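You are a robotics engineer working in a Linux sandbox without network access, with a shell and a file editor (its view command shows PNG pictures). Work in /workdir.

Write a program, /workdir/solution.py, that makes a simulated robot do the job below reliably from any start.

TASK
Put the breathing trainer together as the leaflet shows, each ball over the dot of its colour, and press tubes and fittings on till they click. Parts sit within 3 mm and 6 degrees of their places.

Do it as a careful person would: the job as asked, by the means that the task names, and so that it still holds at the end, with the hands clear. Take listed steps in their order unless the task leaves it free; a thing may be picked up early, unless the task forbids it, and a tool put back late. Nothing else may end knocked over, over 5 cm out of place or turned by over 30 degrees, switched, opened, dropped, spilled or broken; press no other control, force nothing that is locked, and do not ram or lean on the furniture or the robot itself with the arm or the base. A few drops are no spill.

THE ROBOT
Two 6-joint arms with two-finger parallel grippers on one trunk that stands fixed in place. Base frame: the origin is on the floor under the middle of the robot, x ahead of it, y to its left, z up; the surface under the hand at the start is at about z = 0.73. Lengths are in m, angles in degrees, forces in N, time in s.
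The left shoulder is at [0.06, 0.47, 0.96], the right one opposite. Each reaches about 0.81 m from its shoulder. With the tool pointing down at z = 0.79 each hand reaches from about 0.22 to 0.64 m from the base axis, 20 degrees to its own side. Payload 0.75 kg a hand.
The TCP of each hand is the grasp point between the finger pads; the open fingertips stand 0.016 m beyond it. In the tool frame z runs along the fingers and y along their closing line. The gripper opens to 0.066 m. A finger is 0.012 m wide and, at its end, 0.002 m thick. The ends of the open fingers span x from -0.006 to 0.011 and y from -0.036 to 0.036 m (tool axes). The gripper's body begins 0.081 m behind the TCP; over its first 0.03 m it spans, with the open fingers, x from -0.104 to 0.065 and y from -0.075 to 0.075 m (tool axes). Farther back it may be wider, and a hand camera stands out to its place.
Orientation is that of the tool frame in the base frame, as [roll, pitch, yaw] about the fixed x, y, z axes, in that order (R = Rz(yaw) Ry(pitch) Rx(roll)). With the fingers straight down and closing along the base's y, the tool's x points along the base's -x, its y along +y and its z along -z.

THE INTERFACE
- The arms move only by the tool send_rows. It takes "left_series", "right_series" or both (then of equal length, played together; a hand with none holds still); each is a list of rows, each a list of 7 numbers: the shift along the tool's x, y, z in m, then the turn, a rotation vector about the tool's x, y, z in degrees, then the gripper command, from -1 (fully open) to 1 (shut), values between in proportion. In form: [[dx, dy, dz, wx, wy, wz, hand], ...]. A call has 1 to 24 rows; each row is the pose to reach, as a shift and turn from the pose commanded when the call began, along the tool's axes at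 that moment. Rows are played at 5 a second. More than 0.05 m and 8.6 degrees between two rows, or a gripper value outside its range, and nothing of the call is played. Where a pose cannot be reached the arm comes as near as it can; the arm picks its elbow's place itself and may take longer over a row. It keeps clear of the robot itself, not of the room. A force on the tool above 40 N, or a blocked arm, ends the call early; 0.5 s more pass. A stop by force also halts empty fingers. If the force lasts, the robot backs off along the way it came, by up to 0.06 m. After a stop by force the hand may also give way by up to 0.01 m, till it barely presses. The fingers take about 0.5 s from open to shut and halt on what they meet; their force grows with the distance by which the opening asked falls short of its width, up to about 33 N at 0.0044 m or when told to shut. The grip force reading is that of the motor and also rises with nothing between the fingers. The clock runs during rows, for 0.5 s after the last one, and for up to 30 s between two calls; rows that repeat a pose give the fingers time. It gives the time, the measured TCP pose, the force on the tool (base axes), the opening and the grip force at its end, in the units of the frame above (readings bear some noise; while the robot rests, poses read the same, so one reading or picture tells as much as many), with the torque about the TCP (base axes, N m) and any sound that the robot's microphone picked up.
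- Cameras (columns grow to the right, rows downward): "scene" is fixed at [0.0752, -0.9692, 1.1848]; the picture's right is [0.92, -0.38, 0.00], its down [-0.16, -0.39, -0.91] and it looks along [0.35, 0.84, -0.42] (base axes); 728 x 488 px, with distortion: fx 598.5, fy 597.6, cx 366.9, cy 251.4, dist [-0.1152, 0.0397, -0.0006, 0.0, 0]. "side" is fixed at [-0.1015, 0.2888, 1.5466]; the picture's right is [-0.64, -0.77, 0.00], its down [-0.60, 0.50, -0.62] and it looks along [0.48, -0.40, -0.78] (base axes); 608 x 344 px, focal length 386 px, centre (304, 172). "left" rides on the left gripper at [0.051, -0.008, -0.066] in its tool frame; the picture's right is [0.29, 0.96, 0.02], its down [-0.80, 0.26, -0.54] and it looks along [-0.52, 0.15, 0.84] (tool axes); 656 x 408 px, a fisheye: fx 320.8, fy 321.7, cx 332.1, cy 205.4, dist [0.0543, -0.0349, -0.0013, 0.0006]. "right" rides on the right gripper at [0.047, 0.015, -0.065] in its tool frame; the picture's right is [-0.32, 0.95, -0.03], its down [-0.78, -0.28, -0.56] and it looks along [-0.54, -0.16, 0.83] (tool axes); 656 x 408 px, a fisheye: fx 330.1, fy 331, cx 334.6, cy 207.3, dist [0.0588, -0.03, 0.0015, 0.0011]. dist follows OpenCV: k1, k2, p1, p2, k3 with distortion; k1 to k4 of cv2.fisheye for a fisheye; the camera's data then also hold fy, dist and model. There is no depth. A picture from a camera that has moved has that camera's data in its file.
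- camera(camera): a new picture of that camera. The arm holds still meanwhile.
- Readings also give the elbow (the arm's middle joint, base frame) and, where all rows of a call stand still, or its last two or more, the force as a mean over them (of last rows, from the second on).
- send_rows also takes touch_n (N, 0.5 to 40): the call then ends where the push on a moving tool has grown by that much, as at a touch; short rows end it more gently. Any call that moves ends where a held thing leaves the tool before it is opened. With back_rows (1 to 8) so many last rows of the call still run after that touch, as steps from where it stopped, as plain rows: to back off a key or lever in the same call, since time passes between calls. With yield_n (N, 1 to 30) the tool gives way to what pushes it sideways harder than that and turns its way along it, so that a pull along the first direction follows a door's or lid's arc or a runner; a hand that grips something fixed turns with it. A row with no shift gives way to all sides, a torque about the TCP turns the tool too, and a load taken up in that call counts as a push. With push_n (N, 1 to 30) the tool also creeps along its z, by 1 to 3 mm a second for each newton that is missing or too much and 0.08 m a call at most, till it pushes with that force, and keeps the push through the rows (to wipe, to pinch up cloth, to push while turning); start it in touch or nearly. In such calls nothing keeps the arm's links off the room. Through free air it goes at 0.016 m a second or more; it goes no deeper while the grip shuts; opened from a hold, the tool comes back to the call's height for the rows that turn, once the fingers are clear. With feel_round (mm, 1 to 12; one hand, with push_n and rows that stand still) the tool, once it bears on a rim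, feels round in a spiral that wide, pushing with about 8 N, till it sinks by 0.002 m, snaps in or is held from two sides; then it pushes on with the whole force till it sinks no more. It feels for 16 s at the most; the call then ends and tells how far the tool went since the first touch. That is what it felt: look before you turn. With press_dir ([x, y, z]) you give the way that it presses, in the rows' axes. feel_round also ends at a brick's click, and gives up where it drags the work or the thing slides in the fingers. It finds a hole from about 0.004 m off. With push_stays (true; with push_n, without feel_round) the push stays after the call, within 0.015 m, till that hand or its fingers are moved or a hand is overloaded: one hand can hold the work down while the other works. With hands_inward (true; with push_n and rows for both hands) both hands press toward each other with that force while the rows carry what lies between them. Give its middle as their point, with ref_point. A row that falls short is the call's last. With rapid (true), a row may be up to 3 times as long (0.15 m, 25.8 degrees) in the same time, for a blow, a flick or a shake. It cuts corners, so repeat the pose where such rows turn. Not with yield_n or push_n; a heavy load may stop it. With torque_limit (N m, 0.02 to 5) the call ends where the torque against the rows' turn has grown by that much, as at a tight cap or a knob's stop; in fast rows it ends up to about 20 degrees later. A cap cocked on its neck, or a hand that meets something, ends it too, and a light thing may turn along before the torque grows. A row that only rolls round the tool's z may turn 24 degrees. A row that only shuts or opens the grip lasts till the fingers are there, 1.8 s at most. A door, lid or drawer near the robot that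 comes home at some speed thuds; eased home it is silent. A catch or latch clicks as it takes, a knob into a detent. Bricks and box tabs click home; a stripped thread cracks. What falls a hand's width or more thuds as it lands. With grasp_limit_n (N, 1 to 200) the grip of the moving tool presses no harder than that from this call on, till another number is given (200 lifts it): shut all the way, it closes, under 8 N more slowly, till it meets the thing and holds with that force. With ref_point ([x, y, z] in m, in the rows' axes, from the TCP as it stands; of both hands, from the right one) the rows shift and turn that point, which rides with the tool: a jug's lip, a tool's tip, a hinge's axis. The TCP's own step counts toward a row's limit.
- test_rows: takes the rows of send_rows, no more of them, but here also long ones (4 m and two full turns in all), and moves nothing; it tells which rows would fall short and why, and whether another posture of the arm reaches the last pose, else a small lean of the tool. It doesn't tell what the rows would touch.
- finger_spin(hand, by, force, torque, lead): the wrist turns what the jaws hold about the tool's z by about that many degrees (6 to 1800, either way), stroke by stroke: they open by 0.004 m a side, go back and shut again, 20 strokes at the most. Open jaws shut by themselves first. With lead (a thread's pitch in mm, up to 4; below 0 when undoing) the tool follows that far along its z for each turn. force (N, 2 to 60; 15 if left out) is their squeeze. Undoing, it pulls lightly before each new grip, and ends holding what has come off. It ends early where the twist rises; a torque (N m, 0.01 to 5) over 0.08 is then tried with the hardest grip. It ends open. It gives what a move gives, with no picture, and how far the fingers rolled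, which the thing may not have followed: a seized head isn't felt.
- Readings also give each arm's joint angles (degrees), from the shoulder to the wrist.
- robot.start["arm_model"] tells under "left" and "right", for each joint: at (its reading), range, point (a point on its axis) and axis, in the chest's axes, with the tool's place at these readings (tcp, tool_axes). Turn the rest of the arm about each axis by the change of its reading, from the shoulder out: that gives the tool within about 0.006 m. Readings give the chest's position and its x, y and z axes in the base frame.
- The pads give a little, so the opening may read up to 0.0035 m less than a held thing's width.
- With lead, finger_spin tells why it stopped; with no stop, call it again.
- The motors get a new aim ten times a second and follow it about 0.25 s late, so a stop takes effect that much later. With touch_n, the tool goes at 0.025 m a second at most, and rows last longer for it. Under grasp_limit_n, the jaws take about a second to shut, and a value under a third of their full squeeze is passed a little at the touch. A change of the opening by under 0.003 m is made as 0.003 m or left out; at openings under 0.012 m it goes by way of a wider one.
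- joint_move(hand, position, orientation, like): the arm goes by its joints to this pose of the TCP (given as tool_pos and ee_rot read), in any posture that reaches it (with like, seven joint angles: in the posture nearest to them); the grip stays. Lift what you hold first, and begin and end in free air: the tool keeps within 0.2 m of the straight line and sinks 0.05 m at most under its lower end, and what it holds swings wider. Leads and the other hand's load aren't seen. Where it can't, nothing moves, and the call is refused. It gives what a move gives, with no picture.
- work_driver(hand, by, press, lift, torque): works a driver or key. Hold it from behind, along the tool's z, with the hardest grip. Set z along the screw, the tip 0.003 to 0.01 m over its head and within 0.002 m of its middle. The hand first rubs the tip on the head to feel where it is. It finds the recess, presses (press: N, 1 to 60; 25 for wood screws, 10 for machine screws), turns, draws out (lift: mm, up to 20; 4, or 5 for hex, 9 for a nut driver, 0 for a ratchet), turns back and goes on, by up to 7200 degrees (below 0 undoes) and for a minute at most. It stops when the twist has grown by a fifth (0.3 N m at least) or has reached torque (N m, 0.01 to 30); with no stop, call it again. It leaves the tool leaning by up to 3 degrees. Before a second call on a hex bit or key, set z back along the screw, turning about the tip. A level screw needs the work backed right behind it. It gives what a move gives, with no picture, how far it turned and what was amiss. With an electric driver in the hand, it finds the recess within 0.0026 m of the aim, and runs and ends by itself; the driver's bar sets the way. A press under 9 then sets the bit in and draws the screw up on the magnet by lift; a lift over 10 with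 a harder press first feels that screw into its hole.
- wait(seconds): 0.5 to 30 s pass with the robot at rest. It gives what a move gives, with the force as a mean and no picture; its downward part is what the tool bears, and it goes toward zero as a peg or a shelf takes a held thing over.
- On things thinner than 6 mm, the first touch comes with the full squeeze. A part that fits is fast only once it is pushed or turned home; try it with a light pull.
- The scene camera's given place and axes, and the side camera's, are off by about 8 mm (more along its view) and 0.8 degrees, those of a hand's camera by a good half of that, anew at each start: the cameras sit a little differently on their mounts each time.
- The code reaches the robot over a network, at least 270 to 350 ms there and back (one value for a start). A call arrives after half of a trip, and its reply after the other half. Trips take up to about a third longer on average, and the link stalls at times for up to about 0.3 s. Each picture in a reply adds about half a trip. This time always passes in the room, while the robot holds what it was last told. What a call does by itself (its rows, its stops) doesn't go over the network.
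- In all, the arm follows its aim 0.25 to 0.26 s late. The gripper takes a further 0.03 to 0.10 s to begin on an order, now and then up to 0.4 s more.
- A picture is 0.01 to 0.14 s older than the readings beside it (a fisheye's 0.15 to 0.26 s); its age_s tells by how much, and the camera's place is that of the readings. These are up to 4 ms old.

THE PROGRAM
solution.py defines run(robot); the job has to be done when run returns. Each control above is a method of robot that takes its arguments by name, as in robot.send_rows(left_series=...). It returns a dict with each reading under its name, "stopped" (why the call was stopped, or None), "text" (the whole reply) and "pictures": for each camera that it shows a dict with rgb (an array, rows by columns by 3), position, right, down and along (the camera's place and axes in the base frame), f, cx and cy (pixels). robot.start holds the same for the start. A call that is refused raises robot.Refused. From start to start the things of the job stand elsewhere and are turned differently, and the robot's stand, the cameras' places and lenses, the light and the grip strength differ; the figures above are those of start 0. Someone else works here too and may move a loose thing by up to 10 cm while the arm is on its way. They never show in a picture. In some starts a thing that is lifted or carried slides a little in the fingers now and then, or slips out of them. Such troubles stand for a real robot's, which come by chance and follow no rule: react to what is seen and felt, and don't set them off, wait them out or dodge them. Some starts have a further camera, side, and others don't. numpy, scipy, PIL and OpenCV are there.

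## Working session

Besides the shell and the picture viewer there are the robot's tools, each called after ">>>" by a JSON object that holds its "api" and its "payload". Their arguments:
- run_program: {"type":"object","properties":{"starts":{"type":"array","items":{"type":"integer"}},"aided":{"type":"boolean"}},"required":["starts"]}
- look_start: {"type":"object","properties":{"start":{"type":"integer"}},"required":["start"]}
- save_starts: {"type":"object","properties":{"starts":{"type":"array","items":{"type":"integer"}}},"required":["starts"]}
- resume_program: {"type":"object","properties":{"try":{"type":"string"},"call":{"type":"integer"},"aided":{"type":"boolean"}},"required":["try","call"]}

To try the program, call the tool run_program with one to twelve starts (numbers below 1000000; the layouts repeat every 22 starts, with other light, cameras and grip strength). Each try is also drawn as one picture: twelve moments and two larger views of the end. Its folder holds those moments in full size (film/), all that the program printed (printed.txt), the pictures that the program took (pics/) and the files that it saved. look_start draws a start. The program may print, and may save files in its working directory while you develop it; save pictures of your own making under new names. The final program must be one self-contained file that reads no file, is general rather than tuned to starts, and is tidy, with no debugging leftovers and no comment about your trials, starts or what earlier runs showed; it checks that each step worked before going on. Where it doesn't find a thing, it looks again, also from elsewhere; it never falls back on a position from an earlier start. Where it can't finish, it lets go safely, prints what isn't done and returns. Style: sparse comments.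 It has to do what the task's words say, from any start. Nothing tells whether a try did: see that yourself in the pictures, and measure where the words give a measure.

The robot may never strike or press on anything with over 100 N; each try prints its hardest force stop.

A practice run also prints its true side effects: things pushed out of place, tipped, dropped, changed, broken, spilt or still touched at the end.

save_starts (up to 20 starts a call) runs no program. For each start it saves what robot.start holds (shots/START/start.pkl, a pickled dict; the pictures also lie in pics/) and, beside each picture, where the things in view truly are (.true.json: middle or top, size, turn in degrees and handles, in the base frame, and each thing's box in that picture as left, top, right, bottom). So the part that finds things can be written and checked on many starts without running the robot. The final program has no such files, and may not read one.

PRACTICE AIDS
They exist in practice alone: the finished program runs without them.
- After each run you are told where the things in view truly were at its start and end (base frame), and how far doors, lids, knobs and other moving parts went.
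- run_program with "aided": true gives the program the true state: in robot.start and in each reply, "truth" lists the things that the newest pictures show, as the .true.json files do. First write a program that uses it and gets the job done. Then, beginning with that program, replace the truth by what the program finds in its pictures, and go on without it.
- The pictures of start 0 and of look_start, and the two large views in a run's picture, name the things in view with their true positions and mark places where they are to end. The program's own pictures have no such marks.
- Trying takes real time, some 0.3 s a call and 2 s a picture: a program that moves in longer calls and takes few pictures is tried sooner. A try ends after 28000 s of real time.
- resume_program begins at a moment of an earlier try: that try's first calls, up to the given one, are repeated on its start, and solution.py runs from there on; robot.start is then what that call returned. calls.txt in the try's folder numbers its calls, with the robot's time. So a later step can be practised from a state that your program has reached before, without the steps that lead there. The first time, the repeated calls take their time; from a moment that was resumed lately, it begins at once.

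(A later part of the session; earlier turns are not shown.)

View /workdir/tmp/a.png

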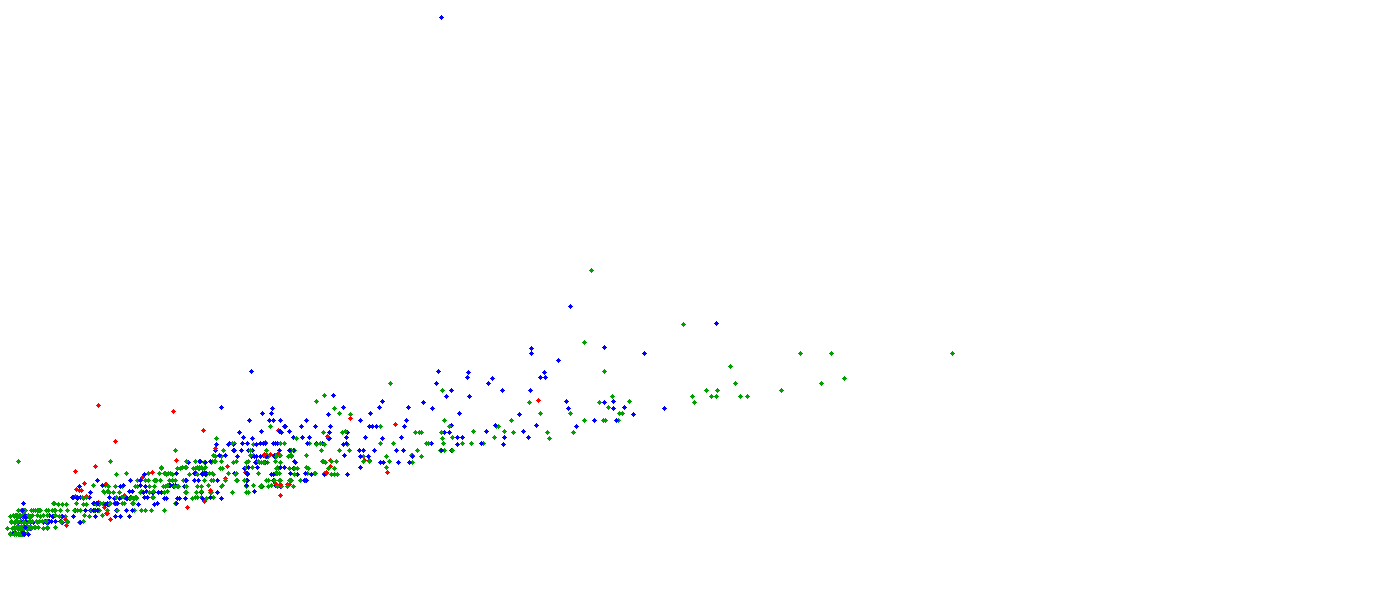

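```bash
cd /workdir && wc -l src/*.py && cat src/a_geom.py src/b_kin.py src/c_arm.py
```

```text
    84 src/a_geom.py
    57 src/b_kin.py
   215 src/c_arm.py
    45 src/c_parts.py
   183 src/c_shape.py
    89 src/d_view.py
   146 src/e_fit.py
   114 src/f_calib.py
   180 src/g_find.py
   144 src/h_plan.py
    86 src/i_bench.py
   230 src/j_scout.py
   228 src/k_carry.py
   216 src/l_job.py
  2017 total
"""Assembles the three-ball breathing trainer with two arms and their hand cameras."""
import contextlib
import copy
import itertools
from collections import namedtuple

import cv2
import numpy as np
from numpy.linalg import inv, norm
from scipy.linalg import block_diag
from scipy.ndimage import maximum_filter
from scipy.optimize import least_squares
from scipy.spatial import ConvexHull
from scipy.spatial.transform import Rotation

MM = 0.001
DEG = np.pi / 180
EX, _, EZ = np.eye(3)


class Trouble(Exception):
    """A step failed in a way that a fresh attempt may cure."""


# ---------------------------------------------------------------- geometry

def unit(v):
    return v / (norm(v, axis=-1, keepdims=True) + 1e-12)


def wrap(a):
    return (a + np.pi) % (2 * np.pi) - np.pi


def frame(R, p=0.0):
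    T = np.zeros(np.shape(R)[:-2] + (4, 4))
    T[..., :3, :3], T[..., :3, 3], T[..., 3, 3] = R, p, 1
    return T


def shift(*p):
    p = np.array(p[0] if len(p) == 1 else p, float)
    return frame(np.broadcast_to(np.eye(3), p.shape[:-1] + (3, 3)), p)


def turn(axis, angle):
    i, j = (axis + 1) % 3, (axis + 2) % 3
    T = shift(np.zeros(np.shape(angle) + (3,)))
    T[..., i, i] = T[..., j, j] = np.cos(angle)
    T[..., j, i], T[..., i, j] = np.sin(angle), -np.sin(angle)
    return T


def from_twist(x):
    return frame(cv2.Rodrigues(np.array(x[3:6], float))[0], x[:3])


def to_twist(T):
    return np.concatenate([T[..., :3, 3], Rotation.from_matrix(T[..., :3, :3]).as_rotvec()], -1)


def apply(T, P):
    return P @ np.swapaxes(T[..., :3, :3], -1, -2) + (T[..., None, :3, 3] if T.ndim > 2 else T[:3, 3])


def along(p, z, x=None):
    """Frame at p whose z axis is z and whose x axis is as near to x as can be."""
    z = unit(np.array(z, float))
    x = np.eye(3)[np.abs(z).argmin()] if x is None else x
    y = unit(np.cross(z, x))
    return frame(np.stack([np.cross(y, z), y, z], -1), p)


def raised(T, height):
    return shift(0, 0, height) @ T


def yaw_of(T):
    return np.arctan2(T[..., 1, 0], T[..., 0, 0])


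def angle_between(a, b):
    return np.arccos(np.clip((unit(a) * unit(b)).sum(-1), -1, 1))


# ---------------------------------------------------------------- kinematics

UPPER, FORE, HAND = np.array([0.0596, 0, 0.30]), 0.30, 0.20
JOINT_LOW = np.array([-175, -104, 2, -175, -105, -175]) * DEG
JOINT_HIGH = np.array([175, 70, 178, 175, 126, 175]) * DEG


def chain(q):
    """Elbow, wrist and tool frames about the shoulder."""
    q = np.moveaxis(q, -1, 0)
    elbow = turn(2, q[0]) @ turn(1, q[1]) @ shift(UPPER) @ turn(1, q[2])
    wrist = elbow @ shift(0, 0, FORE) @ turn(2, q[3])
    return elbow, wrist, wrist @ turn(1, q[4]) @ turn(2, q[5]) @ shift(0, 0, HAND)


def postures(T):
    """Both wrist postures for tool frames about the shoulder; NaN where out of reach."""
    w = T[..., :3, 3] - HAND * T[..., :3, 2]
    r, a, lean = np.hypot(w[..., 0], w[..., 1]), norm(UPPER), np.arctan2(UPPER[0], UPPER[2])
    c = (r ** 2 + w[..., 2] ** 2 - a * a - FORE ** 2) / (2 * a * FORE)
    bend = np.arccos(np.where(np.abs(c) < 1, c, np.nan))
    q0 = np.arctan2(w[..., 1], w[..., 0])
    q1 = np.arctan2(r, w[..., 2]) - np.arctan2(FORE * np.sin(bend), a + FORE * np.cos(bend)) - lean
    q2 = bend + lean
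    R = turn(1, -q1 - q2) @ turn(2, -q0) @ T
    q3, q5 = np.arctan2(R[..., 1, 2], R[..., 0, 2]), np.arctan2(R[..., 2, 1], -R[..., 2, 0])
    q4 = np.arccos(np.clip(R[..., 2, 2], -1, 1))
    return np.stack([np.stack([q0, q1, q2, q3, q4, q5], -1),
                     np.stack([q0, q1, q2, wrap(q3 + np.pi), -q4, wrap(q5 + np.pi)], -1)], -2)


def nearest_posture(T, like):
    Q = postures(T)
    Q = like + wrap(Q - like)
    return Q[np.argmin(np.abs(Q - like).sum(-1))]


def jacobian(q, point=0 * EZ):
    """Shift of a point given in the tool's frame, and the tool's turn, for a turn of each joint."""
    elbow, wrist, tool = chain(q)
    axes = np.array([EZ, elbow[:3, 1], elbow[:3, 1], wrist[:3, 2], wrist[:3, 1], tool[:3, 2]])
    origins = np.array([0 * EZ, 0 * EZ, elbow[:3, 3], *[wrist[:3, 3]] * 3])
    return np.c_[np.cross(axes, apply(tool, point) - origins), axes].T


def gravity_load(q):
    """Rough gravity torque on each joint, N m."""
    elbow, wrist, tool = chain(q)
    e, w, side = elbow[..., :3, 3], wrist[..., :3, 3], elbow[..., :3, 1]
    hand = 8.8 * 0.08 * tool[..., :3, 2]
    fore = hand + (8.8 + 7.4 * 0.6) * (w - e)
    upper = fore + (8.8 + 7.4 + 7.8 * 0.7) * e
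    pairs = (upper, side), (fore, side), (hand, wrist[..., :3, 2]), (hand, wrist[..., :3, 1])
    loads = [(np.cross(m, -EZ) * axis).sum(-1) for m, axis in pairs]
    return np.stack([0 * loads[0], *loads, 0 * loads[0]], -1)


# ---------------------------------------------------------------- one arm

# For each joint, in degrees: sag per N m, play, play per N m, bias, and the error of the reckoned command.
FRICTION = np.array([[0, 0.14, 0.11, 0.8, 0.8, 0], [0.12, 0.3, 0.1, 0.15, 0.2, 0.15], [0, 0.06, 0.06, 0.3, 0.4, 0],
                     [0] * 6, [0] * 6]).T * DEG
FRICTION_SPREAD = np.array([[0, 0.015, 0.03, 0.3, 0.3, 0], [0.05, 0.1, 0.08, 0.08, 0.08, 0.08], [0, 0.015, 0.02, 0.2, 0.2, 0],
                            [0.08] * 6, [0] * 6]).T * DEG
JITTER = np.array([0.55 * MM] * 3 + [0.15 * DEG] * 3)
FINGERTIP = np.array([3.7, 0, 17.3]) * MM
WIDEST = 0.066


class Arm:
    """Poses are those of the point between the fingertips, corrected by the calibration."""

    def __init__(self, robot, side):
        self.robot, self.side = robot, side
        start, model = robot.start, robot.start["arm_model"][side]
        up = np.sign(model["axis"][0][2])
        self.mirror = np.array([up, 1, 1, up, 1, up])
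        self.shoulder = shift(np.add(model["point"][1], start["chest position"]))
        self.rest = np.array([0.2 * np.sign(self.shoulder[1, 3]), -0.2, 1.7, 0, 1.5, 0])
        self.calibrate(np.zeros(24))
        self.heading, self.friction, self.doubt = np.ones(6), FRICTION.copy(), np.eye(5) * FRICTION_SPREAD[:, None] ** 2
        self.jaw, self.held, self.looks, self.clicks = -1.0, None, [], 0
        self.note(start)
        self.command = self.q.copy()
        self.eye = inv(self.shoulder @ chain(self.q)[2] @ shift(FINGERTIP)) @ camera_frame(start["pictures"][side])

    def calibrate(self, x):
        self.offset, self.flex = x[:6], x[6:12]
        self.root, self.tip = self.shoulder @ from_twist(x[12:18]), shift(FINGERTIP) @ from_twist(x[18:24])

    def pose(self, q=None):
        q = self.q if q is None else q
        return self.root @ chain(q + self.offset + self.flex * gravity_load(q))[2] @ self.tip

    def postures(self, T):
        q = postures(inv(self.root) @ T @ inv(self.tip)) - self.offset
        return q - self.flex * gravity_load(q)

    def solve(self, T, like=None):
        like = self.q if like is None else like
        Q = like + wrap(self.postures(T) - like)
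        return Q[np.argmin(np.abs(Q - like).sum(-1))]

    def outward(self, point, ahead, across):
        """A level vector given along and across the reach to a point."""
        out = unit((point - self.shoulder[:3, 3]) * [1, 1, 0])
        return ahead * out + across * np.cross(EZ, out)

    def note(self, reply):
        get = lambda key: np.array(reply[self.side + "_" + key], float)
        read = frame(Rotation.from_euler("xyz", get("ee_rot"), degrees=True).as_matrix(), get("tool_pos"))
        joints = np.delete(get("joint angles"), 2) * DEG * self.mirror
        q = nearest_posture(inv(self.shoulder) @ read, joints)
        self.q = q if np.abs(q - joints).max() < 2 * DEG else joints
        self.gap, self.force = float(get("finger_gap")), get("ft_force")
        self.stopped = reply["stopped"]
        self.clicks += any(word in str(reply.get("heard")) for word in ("snap", "click"))

    def check_grip(self):
        if self.held and self.gap < 7 * MM:
            self.held = None
            raise Trouble("the part slipped out of the fingers")

    @staticmethod
    def terms(q, heading):
        load = gravity_load(q)
        return np.c_[load, -heading, -heading * np.abs(load), np.ones((6, 2))]

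    def lag(self, q, heading):
        """How far the joints come to rest from their command."""
        return (self.terms(q, heading) * self.friction).sum(1)

    def learn(self, moved):
        """Kalman update of the friction of the joints that moved."""
        terms = self.terms(self.q, self.heading)
        gain = np.einsum("jab,jb->ja", self.doubt, terms) * moved[:, None]
        variance = (gain * terms).sum(1) + np.square(inv(jacobian(self.q)) * JITTER).sum(1) + (0.08 * DEG) ** 2
        limit = 3 * np.sqrt(variance)
        miss = np.clip(self.q - self.command - self.lag(self.q, self.heading), -limit, limit)
        self.friction += gain * (miss / variance)[:, None]
        self.doubt -= gain[:, None] * gain[:, :, None] / variance[:, None, None]

    def reckon(self, command, doubt):
        self.friction[:, 4] = self.doubt[:, 4] = self.doubt[:, :, 4] = 0
        self.doubt[:, 4, 4] = doubt ** 2
        self.command = self.q - self.lag(self.q, self.heading) if command is None else command

    def swing(self, q):
        moved = np.abs(q - self.q) > 0.5 * DEG
        heading = np.where(moved, np.sign(q - self.q), self.heading)
        command = q - self.lag(q, heading) + self.friction[:, 4]
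        T = self.shoulder @ chain(command)[2]
        self.note(self.robot.joint_move(
            hand=self.side, position=T[:3, 3].tolist(), like=np.insert(command * self.mirror / DEG, 2, 0).tolist(),
            orientation=Rotation.from_matrix(T[:3, :3]).as_euler("xyz", degrees=True).tolist()))
        self.heading = heading
        self.reckon(command, 0.08 * DEG)
        if not self.stopped:
            self.learn(moved)
        self.check_grip()

    def play(self, commands, **options):
        """Sends joint commands as rows; true if they all ran."""
        for first in range(0, len(commands), 24):
            part = np.array(commands[first:first + 24])
            rows = to_twist(inv(chain(self.command)[2]) @ chain(part)[2])
            rows = np.column_stack([rows[:, :3], rows[:, 3:] / DEG, np.full(len(rows), self.jaw)])
            self.note(self.robot.send_rows(**{self.side + "_series": rows.tolist()}, **options))
            self.command = part[-1]
            if self.stopped:
                self.reckon(None, 0.4 * DEG)
                break
        self.check_grip()
        return not self.stopped

    def glide(self, T, speed=0.08, free=True, **options):
        """Straight move with the joints' play taken up beforehand; true unless it was stopped."""
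        A = self.pose()
        d = to_twist(inv(A) @ T)
        n = int(np.ceil(max(norm(d[:3]) / (0.2 * speed), norm(d[3:]) / (5 * DEG), 1)))
        u = np.arange(1, n + 1) / n
        path = [self.q]
        for k in u + 0.7 * u * (1 - u):
            path.append(self.solve(A @ from_twist(d * k), path[-1]))
        path = np.array(path)
        if not np.isfinite(path).all():
            raise Trouble("out of reach")
        moved = np.abs(path - self.q).max(0) > 0.03 * DEG
        commands = []
        for a, b in zip(path, path[1:]):
            heading = np.where(moved & (np.abs(b - a) > 0.02 * DEG / n), np.sign(b - a), self.heading)
            if not commands and (heading != self.heading).any():
                commands.append(np.where(heading != self.heading, a - self.lag(a, 0.7 * heading), self.command))
            commands.append(np.where(moved, b - self.lag(b, heading), self.command))
            self.heading = heading
        done = self.play(commands + commands[-1:], **options)
        if done and free:
            self.learn(np.abs(self.q - path[0]) > 0.15 * DEG)
        return done

    def lower(self, T, tolerance):
        """Comes down to a pose, never back up, until it is near enough sideways."""
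        for spare in (1.5, 0.5, -0.5):
            if not self.glide(shift(0, 0, spare * MM) @ T):
                raise Trouble("a move was stopped")
            if norm((self.pose() - T)[:2, 3]) < tolerance:
                break

    def rise(self, height):
        """Straight up, as far as the arm can."""
        for h in np.linspace(height, 0, 4, endpoint=False):
            if np.isfinite(self.solve(raised(self.pose(), h + 5 * MM))).all():
                return self.glide(raised(self.pose(), h), speed=0.05)

    def open(self, gap):
        jaw = float(np.clip(1 - 2 * gap / WIDEST, -1, 1))
        if jaw != self.jaw:
            self.jaw = jaw
            self.play([self.command] * 3)

    def release(self, slack):
        self.held = None
        self.open(self.gap + slack)

    def bearing(self, q, point, force):
        """The command that keeps a posture while the hand bears down on a point, given in its frame."""
        lever = jacobian(q, apply(self.tip, point))[2]
        self.heading = np.eye(6)[1]
        return q - self.lag(q, self.heading) - self.friction[:, 0] * force * lever

    def sway(self, T, point, radius, force):
        """Moves a point round in small circles, mostly from the wrist, while it bears down lightly."""
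        q = self.solve(T)
        play = self.lag(q, np.zeros(6)) - self.lag(q, np.ones(6))
        ease = np.array([1, 0.02, 0.3, 2, 2, 2])
        J = jacobian(q, apply(self.tip, point)) * np.outer([1, 1, 0.5, 0.04, 0.04, 0.04], ease)
        turns = ease[:, None] * np.linalg.solve(J.T @ J + 0.003 * np.eye(6), J.T)[:, :2]
        turns *= (radius + np.clip(play / (norm(turns, axis=1) + 1e-9), 0, radius))[:, None]
        t = np.arange(1, 24) * np.pi / 4
        circles = np.interp(t, [0, 2 * np.pi, 4 * np.pi, t[-2]], [0.3, 1, 1, 0]) * [np.cos(t), np.sin(t)]
        self.play(self.bearing(q, point, force) + (turns @ circles).T)

    def sink(self, T, point, radii=(2 * MM, 3.5 * MM)):
        """Lets a held part down to a pose in small steps, swaying it where it catches; gives how far above it ends."""
        radii = list(radii)
        for _ in range(12):
            aim = max((self.pose() - T)[2, 3] - 6.5 * MM, -1.5 * MM)
            self.glide(raised(T, aim), speed=0.015, free=False)
            height = (self.pose() - T)[2, 3]
            if height < 3.5 * MM and aim < 0:
                break
            if height > aim + 3.5 * MM:
                if not radii:
                    break
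                self.sway(raised(T, height), point, radii.pop(0), 1.2)
        return height

    def press(self, point):
        """Bears down harder and harder until it clicks, then eases off; true if it clicked."""
        def ramp(command):
            return self.play([self.command + (command - self.command) * u for u in (0.33, 0.66, 1, 1, 1)])

        start, clicks, gone = self.pose(), self.clicks, np.zeros(3)
        for force in (9, 16, 22, 26, 30, 33, 36):
            ran = ramp(self.bearing(self.solve(raised(start, min(gone[2] + MM, 0))), point, force))
            gone = (self.pose() - start)[:3, 3]
            mark_('force', F=force, force=self.force, off=gone, clicks=self.clicks - clicks)
            if not ran or self.clicks > clicks or norm(self.force) > 32 or norm(gone) > 8 * MM:
                break
        ramp(self.bearing(self.q, point, 0))
        return self.clicks > clicks
```

```bash
cd /workdir && cat src/c_shape.py src/c_parts.py src/d_view.py
```

```text
# ---------------------------------------------------------------- shapes

# Weights on log RGB that grow from outside an edge to inside it; zero stands for any contrast.
ANY = np.zeros(3)
BRIGHT = np.array([1, 1, 1]) / 0.45
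WHITE = np.array([0.4, 0.4, 0.7]) / 0.35
BLUE = np.array([-0.7, -0.3, 1]) / 0.25
LABEL = np.array([1, 0, 0]) / 0.4
DOT = np.array([0, 0, -1]) / 0.4
TEAL = np.array([-1, 0.4, 0.6]) / 0.35
TINT = np.array([-0.2, -0.8, 1]) / 0.05
FLANK = np.array([0.1, -1, 0.5]) / 0.055
COLOURS = {"red": np.array([1, -0.7, -0.3]) / 0.6, "yellow": np.array([0.4, 0.6, -1]) / 0.5,
           "green": np.array([-0.3, 1, -0.7]) / 0.25}


def ring(hx, hy, corner):
    """Points round an ellipse (no corner given) or a rounded rectangle, and their tangents."""
    if corner is None:
        t = np.linspace(0, 2 * np.pi, int(np.clip(2 * max(hx, hy), 12, 32)), endpoint=False)
        P, D = np.c_[hx * np.cos(t), hy * np.sin(t)], np.c_[-hx * np.sin(t), hy * np.cos(t)]
    else:
        P, D = [], []
        for k, (a, b) in enumerate([(hx, hy), (hy, hx)] * 2):
            y = np.linspace(corner - b, b - corner, int((b - corner) / 2.5) + 3)[1:-1]
            t = np.linspace(0, np.pi / 2, 6)[1:-1] if corner else np.zeros(0)
            R = turn(2, k * np.pi / 2)[:2, :2].T
            P.append(np.r_[np.c_[a + 0 * y, y], np.c_[np.cos(t), np.sin(t)] * corner + [a - corner, b - corner]] @ R)
            D.append(np.r_[np.c_[0 * y, 1 + 0 * y], np.c_[-np.sin(t), np.cos(t)]] @ R)
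        P, D = np.concatenate(P), np.concatenate(D)
    return np.c_[P, 0 * P[:, 0]], unit(np.c_[D, 0 * D[:, 0]])


class Piece:
    """An upright prism or frustum, in mm. `rims` says whether its lower and upper rims show."""

    def __init__(self, z0, z1, hx, hy=None, corner=None, at=(0, 0), top=None, rims=(True, True)):
        hy = hx if hy is None else hy
        self.z, self.at, self.rims, self.corner = (z0, z1), np.array(at, float), rims, corner
        self.half = np.array([(hx, hy), top or (hx, hy)], float)
        rim, self.tangent = ring(hx, hy, corner)
        self.low = rim + [*at, z0]
        self.high = rim * [*(self.half[1] / self.half[0]), 0] + [*at, z1]
        self.normal = unit(np.cross(self.tangent, self.high - self.low))

    def distance(self, P):
        z0, z1 = self.z
        half = self.half[0]
        if (half != self.half[1]).any():
            half = half + np.clip((P[..., 2:] - z0) / (z1 - z0), 0, 1) * (self.half[1] - half)
        r = half.min(-1) if self.corner is None else self.corner
        dx, dy = np.abs(P[..., 0] - self.at[0]) - half[..., 0] + r, np.abs(P[..., 1] - self.at[1]) - half[..., 1] + r
        side = np.hypot(np.maximum(dx, 0), np.maximum(dy, 0)) + np.minimum(np.maximum(dx, dy), 0) - r
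        end = np.maximum(z0 - P[..., 2], P[..., 2] - z1)
        return np.hypot(np.maximum(side, 0), np.maximum(end, 0)) + np.minimum(np.maximum(side, end), 0)

    def flanks(self, eye):
        """The lines along which the side turns away from the eye."""
        f = (self.normal * (eye - self.low)).sum(1)
        n = int((self.z[1] - self.z[0]) / 3)
        for i in np.nonzero((f * np.roll(f, -1) < 0) & (n > 1))[0]:
            j = (i + 1) % len(f)
            a, b, out = [V[i] + (V[j] - V[i]) * f[i] / (f[i] - f[j]) for V in (self.low, self.high, self.normal)]
            yield a + (b - a) * (np.arange(n)[:, None] + 0.5) / n, unit(b - a), out


class Shape:
    """Pieces and flat marks. `edges` gives what a camera sees: points, outward normals and contrasts."""
    STEPS = np.r_[1.5, 3.5, np.arange(6, 125, 6)]
    scale = 0.965

    def __init__(self, pieces, contrast=ANY, marks=(), bands=(), inner=ANY, scale=None):
        if scale:
            self.scale = scale
        self.pieces, self.contrast, self.marks, self.bands, self.inner = pieces, contrast, marks, bands, inner
        self.corners = np.concatenate([V for p in pieces for V in (p.low, p.high)])
        self.height = self.corners[:, 2].max()

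    def size(self, mm):
        return np.asarray(mm) * self.scale * MM

    def middle(self, T):
        return apply(T, self.size(EZ * self.height / 2))

    def distance(self, P):
        return self.size(np.min([p.distance(P / self.size(1)) for p in self.pieces], 0))

    def blocked(self, P, way):
        steps = self.STEPS[self.STEPS < np.ptp(self.corners, axis=0).max() * (len(self.pieces) > 1)]
        return (self.distance(self.size(P[:, None] + way[:, None] * steps[:, None])) < -0.1 * MM).any(1)

    def lines(self, eye):
        for p in self.pieces:
            front = (p.normal * (eye - p.low)).sum(1) > 0
            for shown, rim, sign, z in zip(p.rims, (p.low, p.high), (-1, 1), p.z):
                cap = sign * (eye[2] - z) > 0
                if shown and cap:
                    yield rim[~front], p.tangent[~front], p.normal[~front] * [1, 1, 0], self.contrast
                    if self.inner is not None:
                        yield rim[front], p.tangent[front], p.normal[front] * [1, 1, 0], self.inner
                elif shown:
                    yield rim[front], p.tangent[front], sign * (p.high - p.low)[front], self.contrast
            for line in p.flanks(eye):
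                yield *line, self.contrast
        for mark, contrast in self.marks:
            if (eye[2] - mark.z[0]) * (mark.z[1] - mark.z[0]) > 0:
                yield mark.low, mark.tangent, mark.normal, contrast
        for band, contrast in self.bands:
            front = (band.normal * unit(eye - band.low)).sum(1) > 0.2
            for rim, sign in ((band.low, -1), (band.high, 1)):
                yield rim[front], band.tangent[front], sign * EZ, contrast

    def raw_edges(self, eye):
        lines = [np.broadcast_arrays(*line) for line in self.lines(eye)]
        P, tangent, out, contrast = (np.concatenate(part) for part in zip(*lines))
        back = unit(eye - P)
        m = unit(np.cross(tangent, back))
        return P, m * np.sign((m * out).sum(1, keepdims=True)), contrast, back

    def edges(self, eye):
        P, m, contrast, back = self.raw_edges(eye / self.size(1))
        seen = ~self.blocked(P + 0.3 * m, back)
        inner = self.blocked(P + m, -back) & (contrast == self.contrast).all(1)
        if self.inner is None:
            seen &= ~inner
        else:
            contrast[inner] = self.inner
        return self.size(P[seen]), m[seen], contrast[seen]


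class Ball(Shape):
    def edges(self, eye):
        r = self.size(self.height / 2)
        d = norm(eye - r * EZ)
        t = np.linspace(0, 2 * np.pi, 32, endpoint=False)
        m = np.c_[np.cos(t), np.sin(t), 0 * t] * np.sqrt(1 - (r / d) ** 2) + EZ * r / d
        m = m @ along(0, eye - r * EZ)[:3, :3].T
        return r * (EZ + m), m, np.tile(self.contrast, (len(m), 1))


class Tube(Shape):
    """Clear, dark at its flanks, with a band round each end that shows all the way round."""

    def lines(self, eye):
        def thinned(P, *rest):
            gone = np.cumsum(norm(np.diff(unit(P - eye), axis=0), axis=1))
            keep = np.nonzero(np.diff(gone // 0.011, prepend=-1))[0]
            return [a[keep] for a in np.broadcast_arrays(P, *rest)]

        for P, tangent, out in self.pieces[0].flanks(eye):
            yield thinned(np.linspace(P[0], P[-1], 80), tangent, out, self.contrast)
        radial = turn(2, np.linspace(0, 2 * np.pi, 96))[:, :3, 0]
        for band, contrast in self.bands:
            for z, sign in zip(band.z, (-1, 1)):
                yield thinned(band.half[0, 0] * radial + z * EZ, np.cross(EZ, radial), sign * EZ, contrast)

    def edges(self, eye):
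        P, m, contrast, _ = self.raw_edges(eye / self.size(1))
        return self.size(P), m, contrast


class Assembly(Shape):
    """Upright parts at their places on the first one; the `loose` shapes among them only hide the others."""

    def __init__(self, parts, loose):
        super().__init__(parts[0][0].pieces)
        self.parts, self.loose = [(shape, T[:3, 3]) for shape, T in parts], loose

    def lines(self, eye):
        for shape, at in (part for part in self.parts if part[0] not in self.loose):
            P, m, contrast = (a[::3 if isinstance(shape, Tube) else 1] for a in shape.edges(eye - at))
            rays = (at + P)[:, None] + unit(eye - at - P)[:, None] * np.arange(1, 150, 5)[:, None] * MM
            seen = np.ones(len(P), bool)
            for other, place in self.parts:
                if place is not at and not isinstance(other, Tube):
                    box = place + other.size(other.corners)
                    near = ((rays > box.min(0)) & (rays < box.max(0))).all(-1)
                    seen[np.nonzero(near)[0][other.distance(rays[near] - place) < 0.3 * MM]] = False
            yield (at + P)[seen], m[seen], contrast[seen]

    def edges(self, eye):
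        return [np.concatenate(part) for part in zip(*self.lines(eye))]


PLATE, POST_AT, SPIGOT_AT = 16, (-68.6, 20), (-60.5, -28.4)
COLLARS = [(20.1 + 46.4 * k, 20) for k in (-1, 0, 1)]
DOTS = [(x, -17.3) for x, _ in COLLARS]
LOW, HIGH, NEITHER = (True, False), (False, True), (False, False)


def mark(z, hx, contrast, facing=1, **shape):
    return Piece(z, z + facing * 0.1, hx, **shape), contrast * facing


BASE = Shape([Piece(0, PLATE, 90, 48.8, corner=14), Piece(PLATE, 116.7, 11, at=POST_AT, rims=HIGH),
              Piece(PLATE, 21.5, 11.5, at=SPIGOT_AT, rims=HIGH), Piece(21.5, 34.8, 7.8, at=SPIGOT_AT, rims=HIGH),
              *[Piece(PLATE, 27.8, 21.1, at=at, rims=HIGH) for at in COLLARS]], BLUE,
             [*[mark(PLATE, 7.85, DOT, at=at) for at in DOTS],
              *[mark(PLATE, 20.35, LABEL, hy=18.35, corner=0, at=(x, -25.4)) for x, _ in DOTS],
              *[mark(27.8, 18.1, -BRIGHT, at=at) for at in COLLARS], mark(116.7, 7, -BRIGHT, at=POST_AT)], inner=None)
SEAT = Shape([Piece(0, 22, 13.5)], ANY, [mark(22, 6.5, ANY), mark(20, 4.5, -BRIGHT)])
TUBE = Tube([Piece(0, 100, 17)], FLANK, bands=[(Piece(z, z + 3.7, 17), ANY) for z in (0, 96.3)])
TUBE_CORE = Shape([Piece(1, 99, 14.5)], TINT, inner=None)
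BALLS = {name: Ball([Piece(0, 24, 12)], contrast) for name, contrast in COLOURS.items()}
HEAD = Shape([Piece(9.8, 24, 87, 20.8, corner=14)], BLUE)
LETTERING = [("BREATHE", -65, -6), ("IN", -2, 10), ("SLOWLY", 14, 65)]
FILTER = Shape([Piece(0, 11.5, 11.5, rims=LOW), Piece(11.5, 14.2, 19, top=(22, 22), rims=LOW), Piece(14.2, 23.4, 22, rims=LOW),
                Piece(23.4, 26.2, 22, top=(19, 19)), Piece(26.2, 36.2, 7.3, rims=NEITHER),
                Piece(36.2, 38, 7.3, top=(6, 6), rims=HIGH)], ANY, [mark(38, 6, -2 * BRIGHT)],
               [(Piece(16.3, 21.4, 22), TEAL), (Piece(26.2, 36.2, 7.3), -2 * BRIGHT)], inner=None)
NECK = Shape([Piece(0, 13, 11.4, rims=LOW), Piece(13, 59, 11, rims=HIGH), Piece(59, 67, 6, rims=NEITHER),
              Piece(67, 69, 6, top=(4.7, 4.7), rims=HIGH)], TEAL, inner=None)
MOUTHPIECE = Shape([Piece(0, 13.5, 10.6, rims=LOW), Piece(13.5, 31.5, 10.6, top=(14.3, 6.3), rims=NEITHER),
                    Piece(31.5, 46, 14.3, 6.3, top=(14.5, 6.3), rims=HIGH)], ANY, [mark(46, 12.4, -BRIGHT, hy=4.2)])

SHEET = Piece(0, 6, 135, 100, corner=11, rims=HIGH)
BOARDS = [Shape([SHEET, *[Piece(6, z, r, at=(x, y)) for x, r, z in ((91, 14, 14), (-91, 9, 10)) for y in (-67, 0, 67)]],
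                np.array([0.6, 0, 0.4]) / 0.3),
          Shape([SHEET, *[Piece(6, 13, 8, at=(-60, y)) for y in (-67, 0, 67)]], np.array([-1, 0, 0.3]) / 0.3)]
LEAFLET = Shape([Piece(-3, 0, 210, 148.5, corner=0, rims=HIGH)], BLUE * 2,
                [mark(0, 62, BLUE, hy=33, corner=10, at=(98, -103))], scale=1.0)

# Where a part is gripped: its axis, the heights along it, how far the fingertips pass it, and its width there.
Hold = namedtuple("Hold", "at heights depth width")
HOLDS = {BASE: Hold(POST_AT, [100], 7, 22), SEAT: Hold((0, 0), [18.5], 3.5, 27), TUBE: Hold((0, 0), [76, 88, 62], 8, 34),
         HEAD: Hold((0, 0), [17], 5, 42), FILTER: Hold((0, 0), [20], 4.5, 44), NECK: Hold((0, 0), [37, 48, 26], 5, 22),
         MOUTHPIECE: Hold((0, 0), [35, 9], 3.5, 28), **{ball: Hold((0, 0), [12], 4.5, 24) for ball in BALLS.values()}}

# ---------------------------------------------------------------- pictures

# A finger's extent in x and y at some distances behind its tip, in mm.
FINGER = {0: (-5, 5.2, -0.2, 1.5), 50: (-22.8, 15.1, 4.3, 23.1), 51: (-23, 21, 4, 24), 56: (-26, 30, 4, 28),
          72: (-29, 31, 4, 32), 95: (-22, 22, 4, 32)}


def camera_frame(picture):
    axes = np.array([picture["right"], picture["down"], picture["along"]]).T
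    return frame(Rotation.from_matrix(axes).as_matrix(), picture["position"])


def sample(image, uv, how=cv2.INTER_LINEAR):
    """Image values at any array of pixel positions; zero outside."""
    flat = uv.reshape(-1, 2).astype(np.float32)
    padded = np.concatenate([flat, np.zeros((-len(flat) % 1024 + 1024, 2), np.float32)]).reshape(-1, 1024, 2)
    out = cv2.remap(image, padded, None, how)
    return out.reshape(-1, *image.shape[2:])[:len(flat)].reshape(*uv.shape[:-1], *image.shape[2:])


def finger_hulls(gap):
    """Point clouds round the tapering end and round the root of each finger."""
    for side, depths in itertools.product((1, -1), ((0, 50), (51, 56, 72, 95))):
        yield np.array([(x * MM, side * (gap / 2 + y * MM), -d * MM)
                        for d in depths for x in FINGER[d][:2] for y in FINGER[d][2:]])


class View:
    """A hand camera's picture with the arm's state at the time."""

    def __init__(self, picture, arm):
        self.rgb, self.arm, self.q, self.gap = picture["rgb"], arm, arm.q.copy(), arm.gap
        self.f, self.c = np.array([picture["f"], picture["fy"]]), np.array([picture["cx"], picture["cy"]])
        self.k = picture["dist"]
        self.maps = {}
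        v, u = np.indices(self.rgb.shape[:2])
        self.lit = (np.hypot(u - self.c[0], v - self.c[1]) < 320).astype(np.uint8)
        self.lit[[0, -1]] = 0
        self.place()

    def place(self):
        self.T, self.clear = self.arm.eye, self.lit
        self.clear = self.cover(*finger_hulls(self.gap)).clear
        self.T = self.arm.pose(self.q) @ self.arm.eye

    def bend(self, t2):
        k = self.k
        return 1 + t2 * (k[0] + t2 * (k[1] + t2 * (k[2] + t2 * k[3])))

    def project(self, P):
        r = np.hypot(P[..., 0], P[..., 1]) + 1e-9
        t = np.minimum(np.arctan2(r, P[..., 2]), 1.5)
        return P[..., :2] * (t * self.bend(t * t) / r)[..., None] * self.f + self.c

    def pixels(self, P):
        return self.project(apply(inv(self.T), P))

    def shows(self, P):
        return sample(self.clear, self.pixels(P), cv2.INTER_NEAREST) > 0

    def blurred(self, sigma):
        if sigma not in self.maps:
            self.maps[sigma] = cv2.GaussianBlur(self.rgb.astype(np.float32), (0, 0), sigma)
        return self.maps[sigma]

    def cover(self, *clouds, grow=3):
        """A copy of this view in which the hulls of these point clouds count as hidden."""
        other = copy.copy(self)
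        mask = np.zeros_like(self.clear)
        for P in clouds:
            P = apply(inv(self.T), P)
            P = unit(P[P[:, 2] > MM])
            if len(P) > 2:
                rim = P[cv2.convexHull(np.float32(P[:, :2] / P[:, 2:]), returnPoints=False)[:, 0]]
                rim = np.linspace(rim, np.roll(rim, -1, 0), 12, axis=1).reshape(-1, 3)
                cv2.fillPoly(mask, [self.project(rim).round().astype(np.int32)], 1)
        other.clear = self.clear * (1 - cv2.dilate(mask, np.ones((2 * grow + 1,) * 2)))
        return other

    def without(self, things):
        return self.cover(*[apply(T, shape.size(np.r_[p.low, p.high])) for shape, T in things for p in shape.pieces])

    def riding(self):
        """This view in the frame of its hand, for what lies between the fingers."""
        other = copy.copy(self)
        other.T, other.clear = self.arm.eye, self.lit
        return other
```

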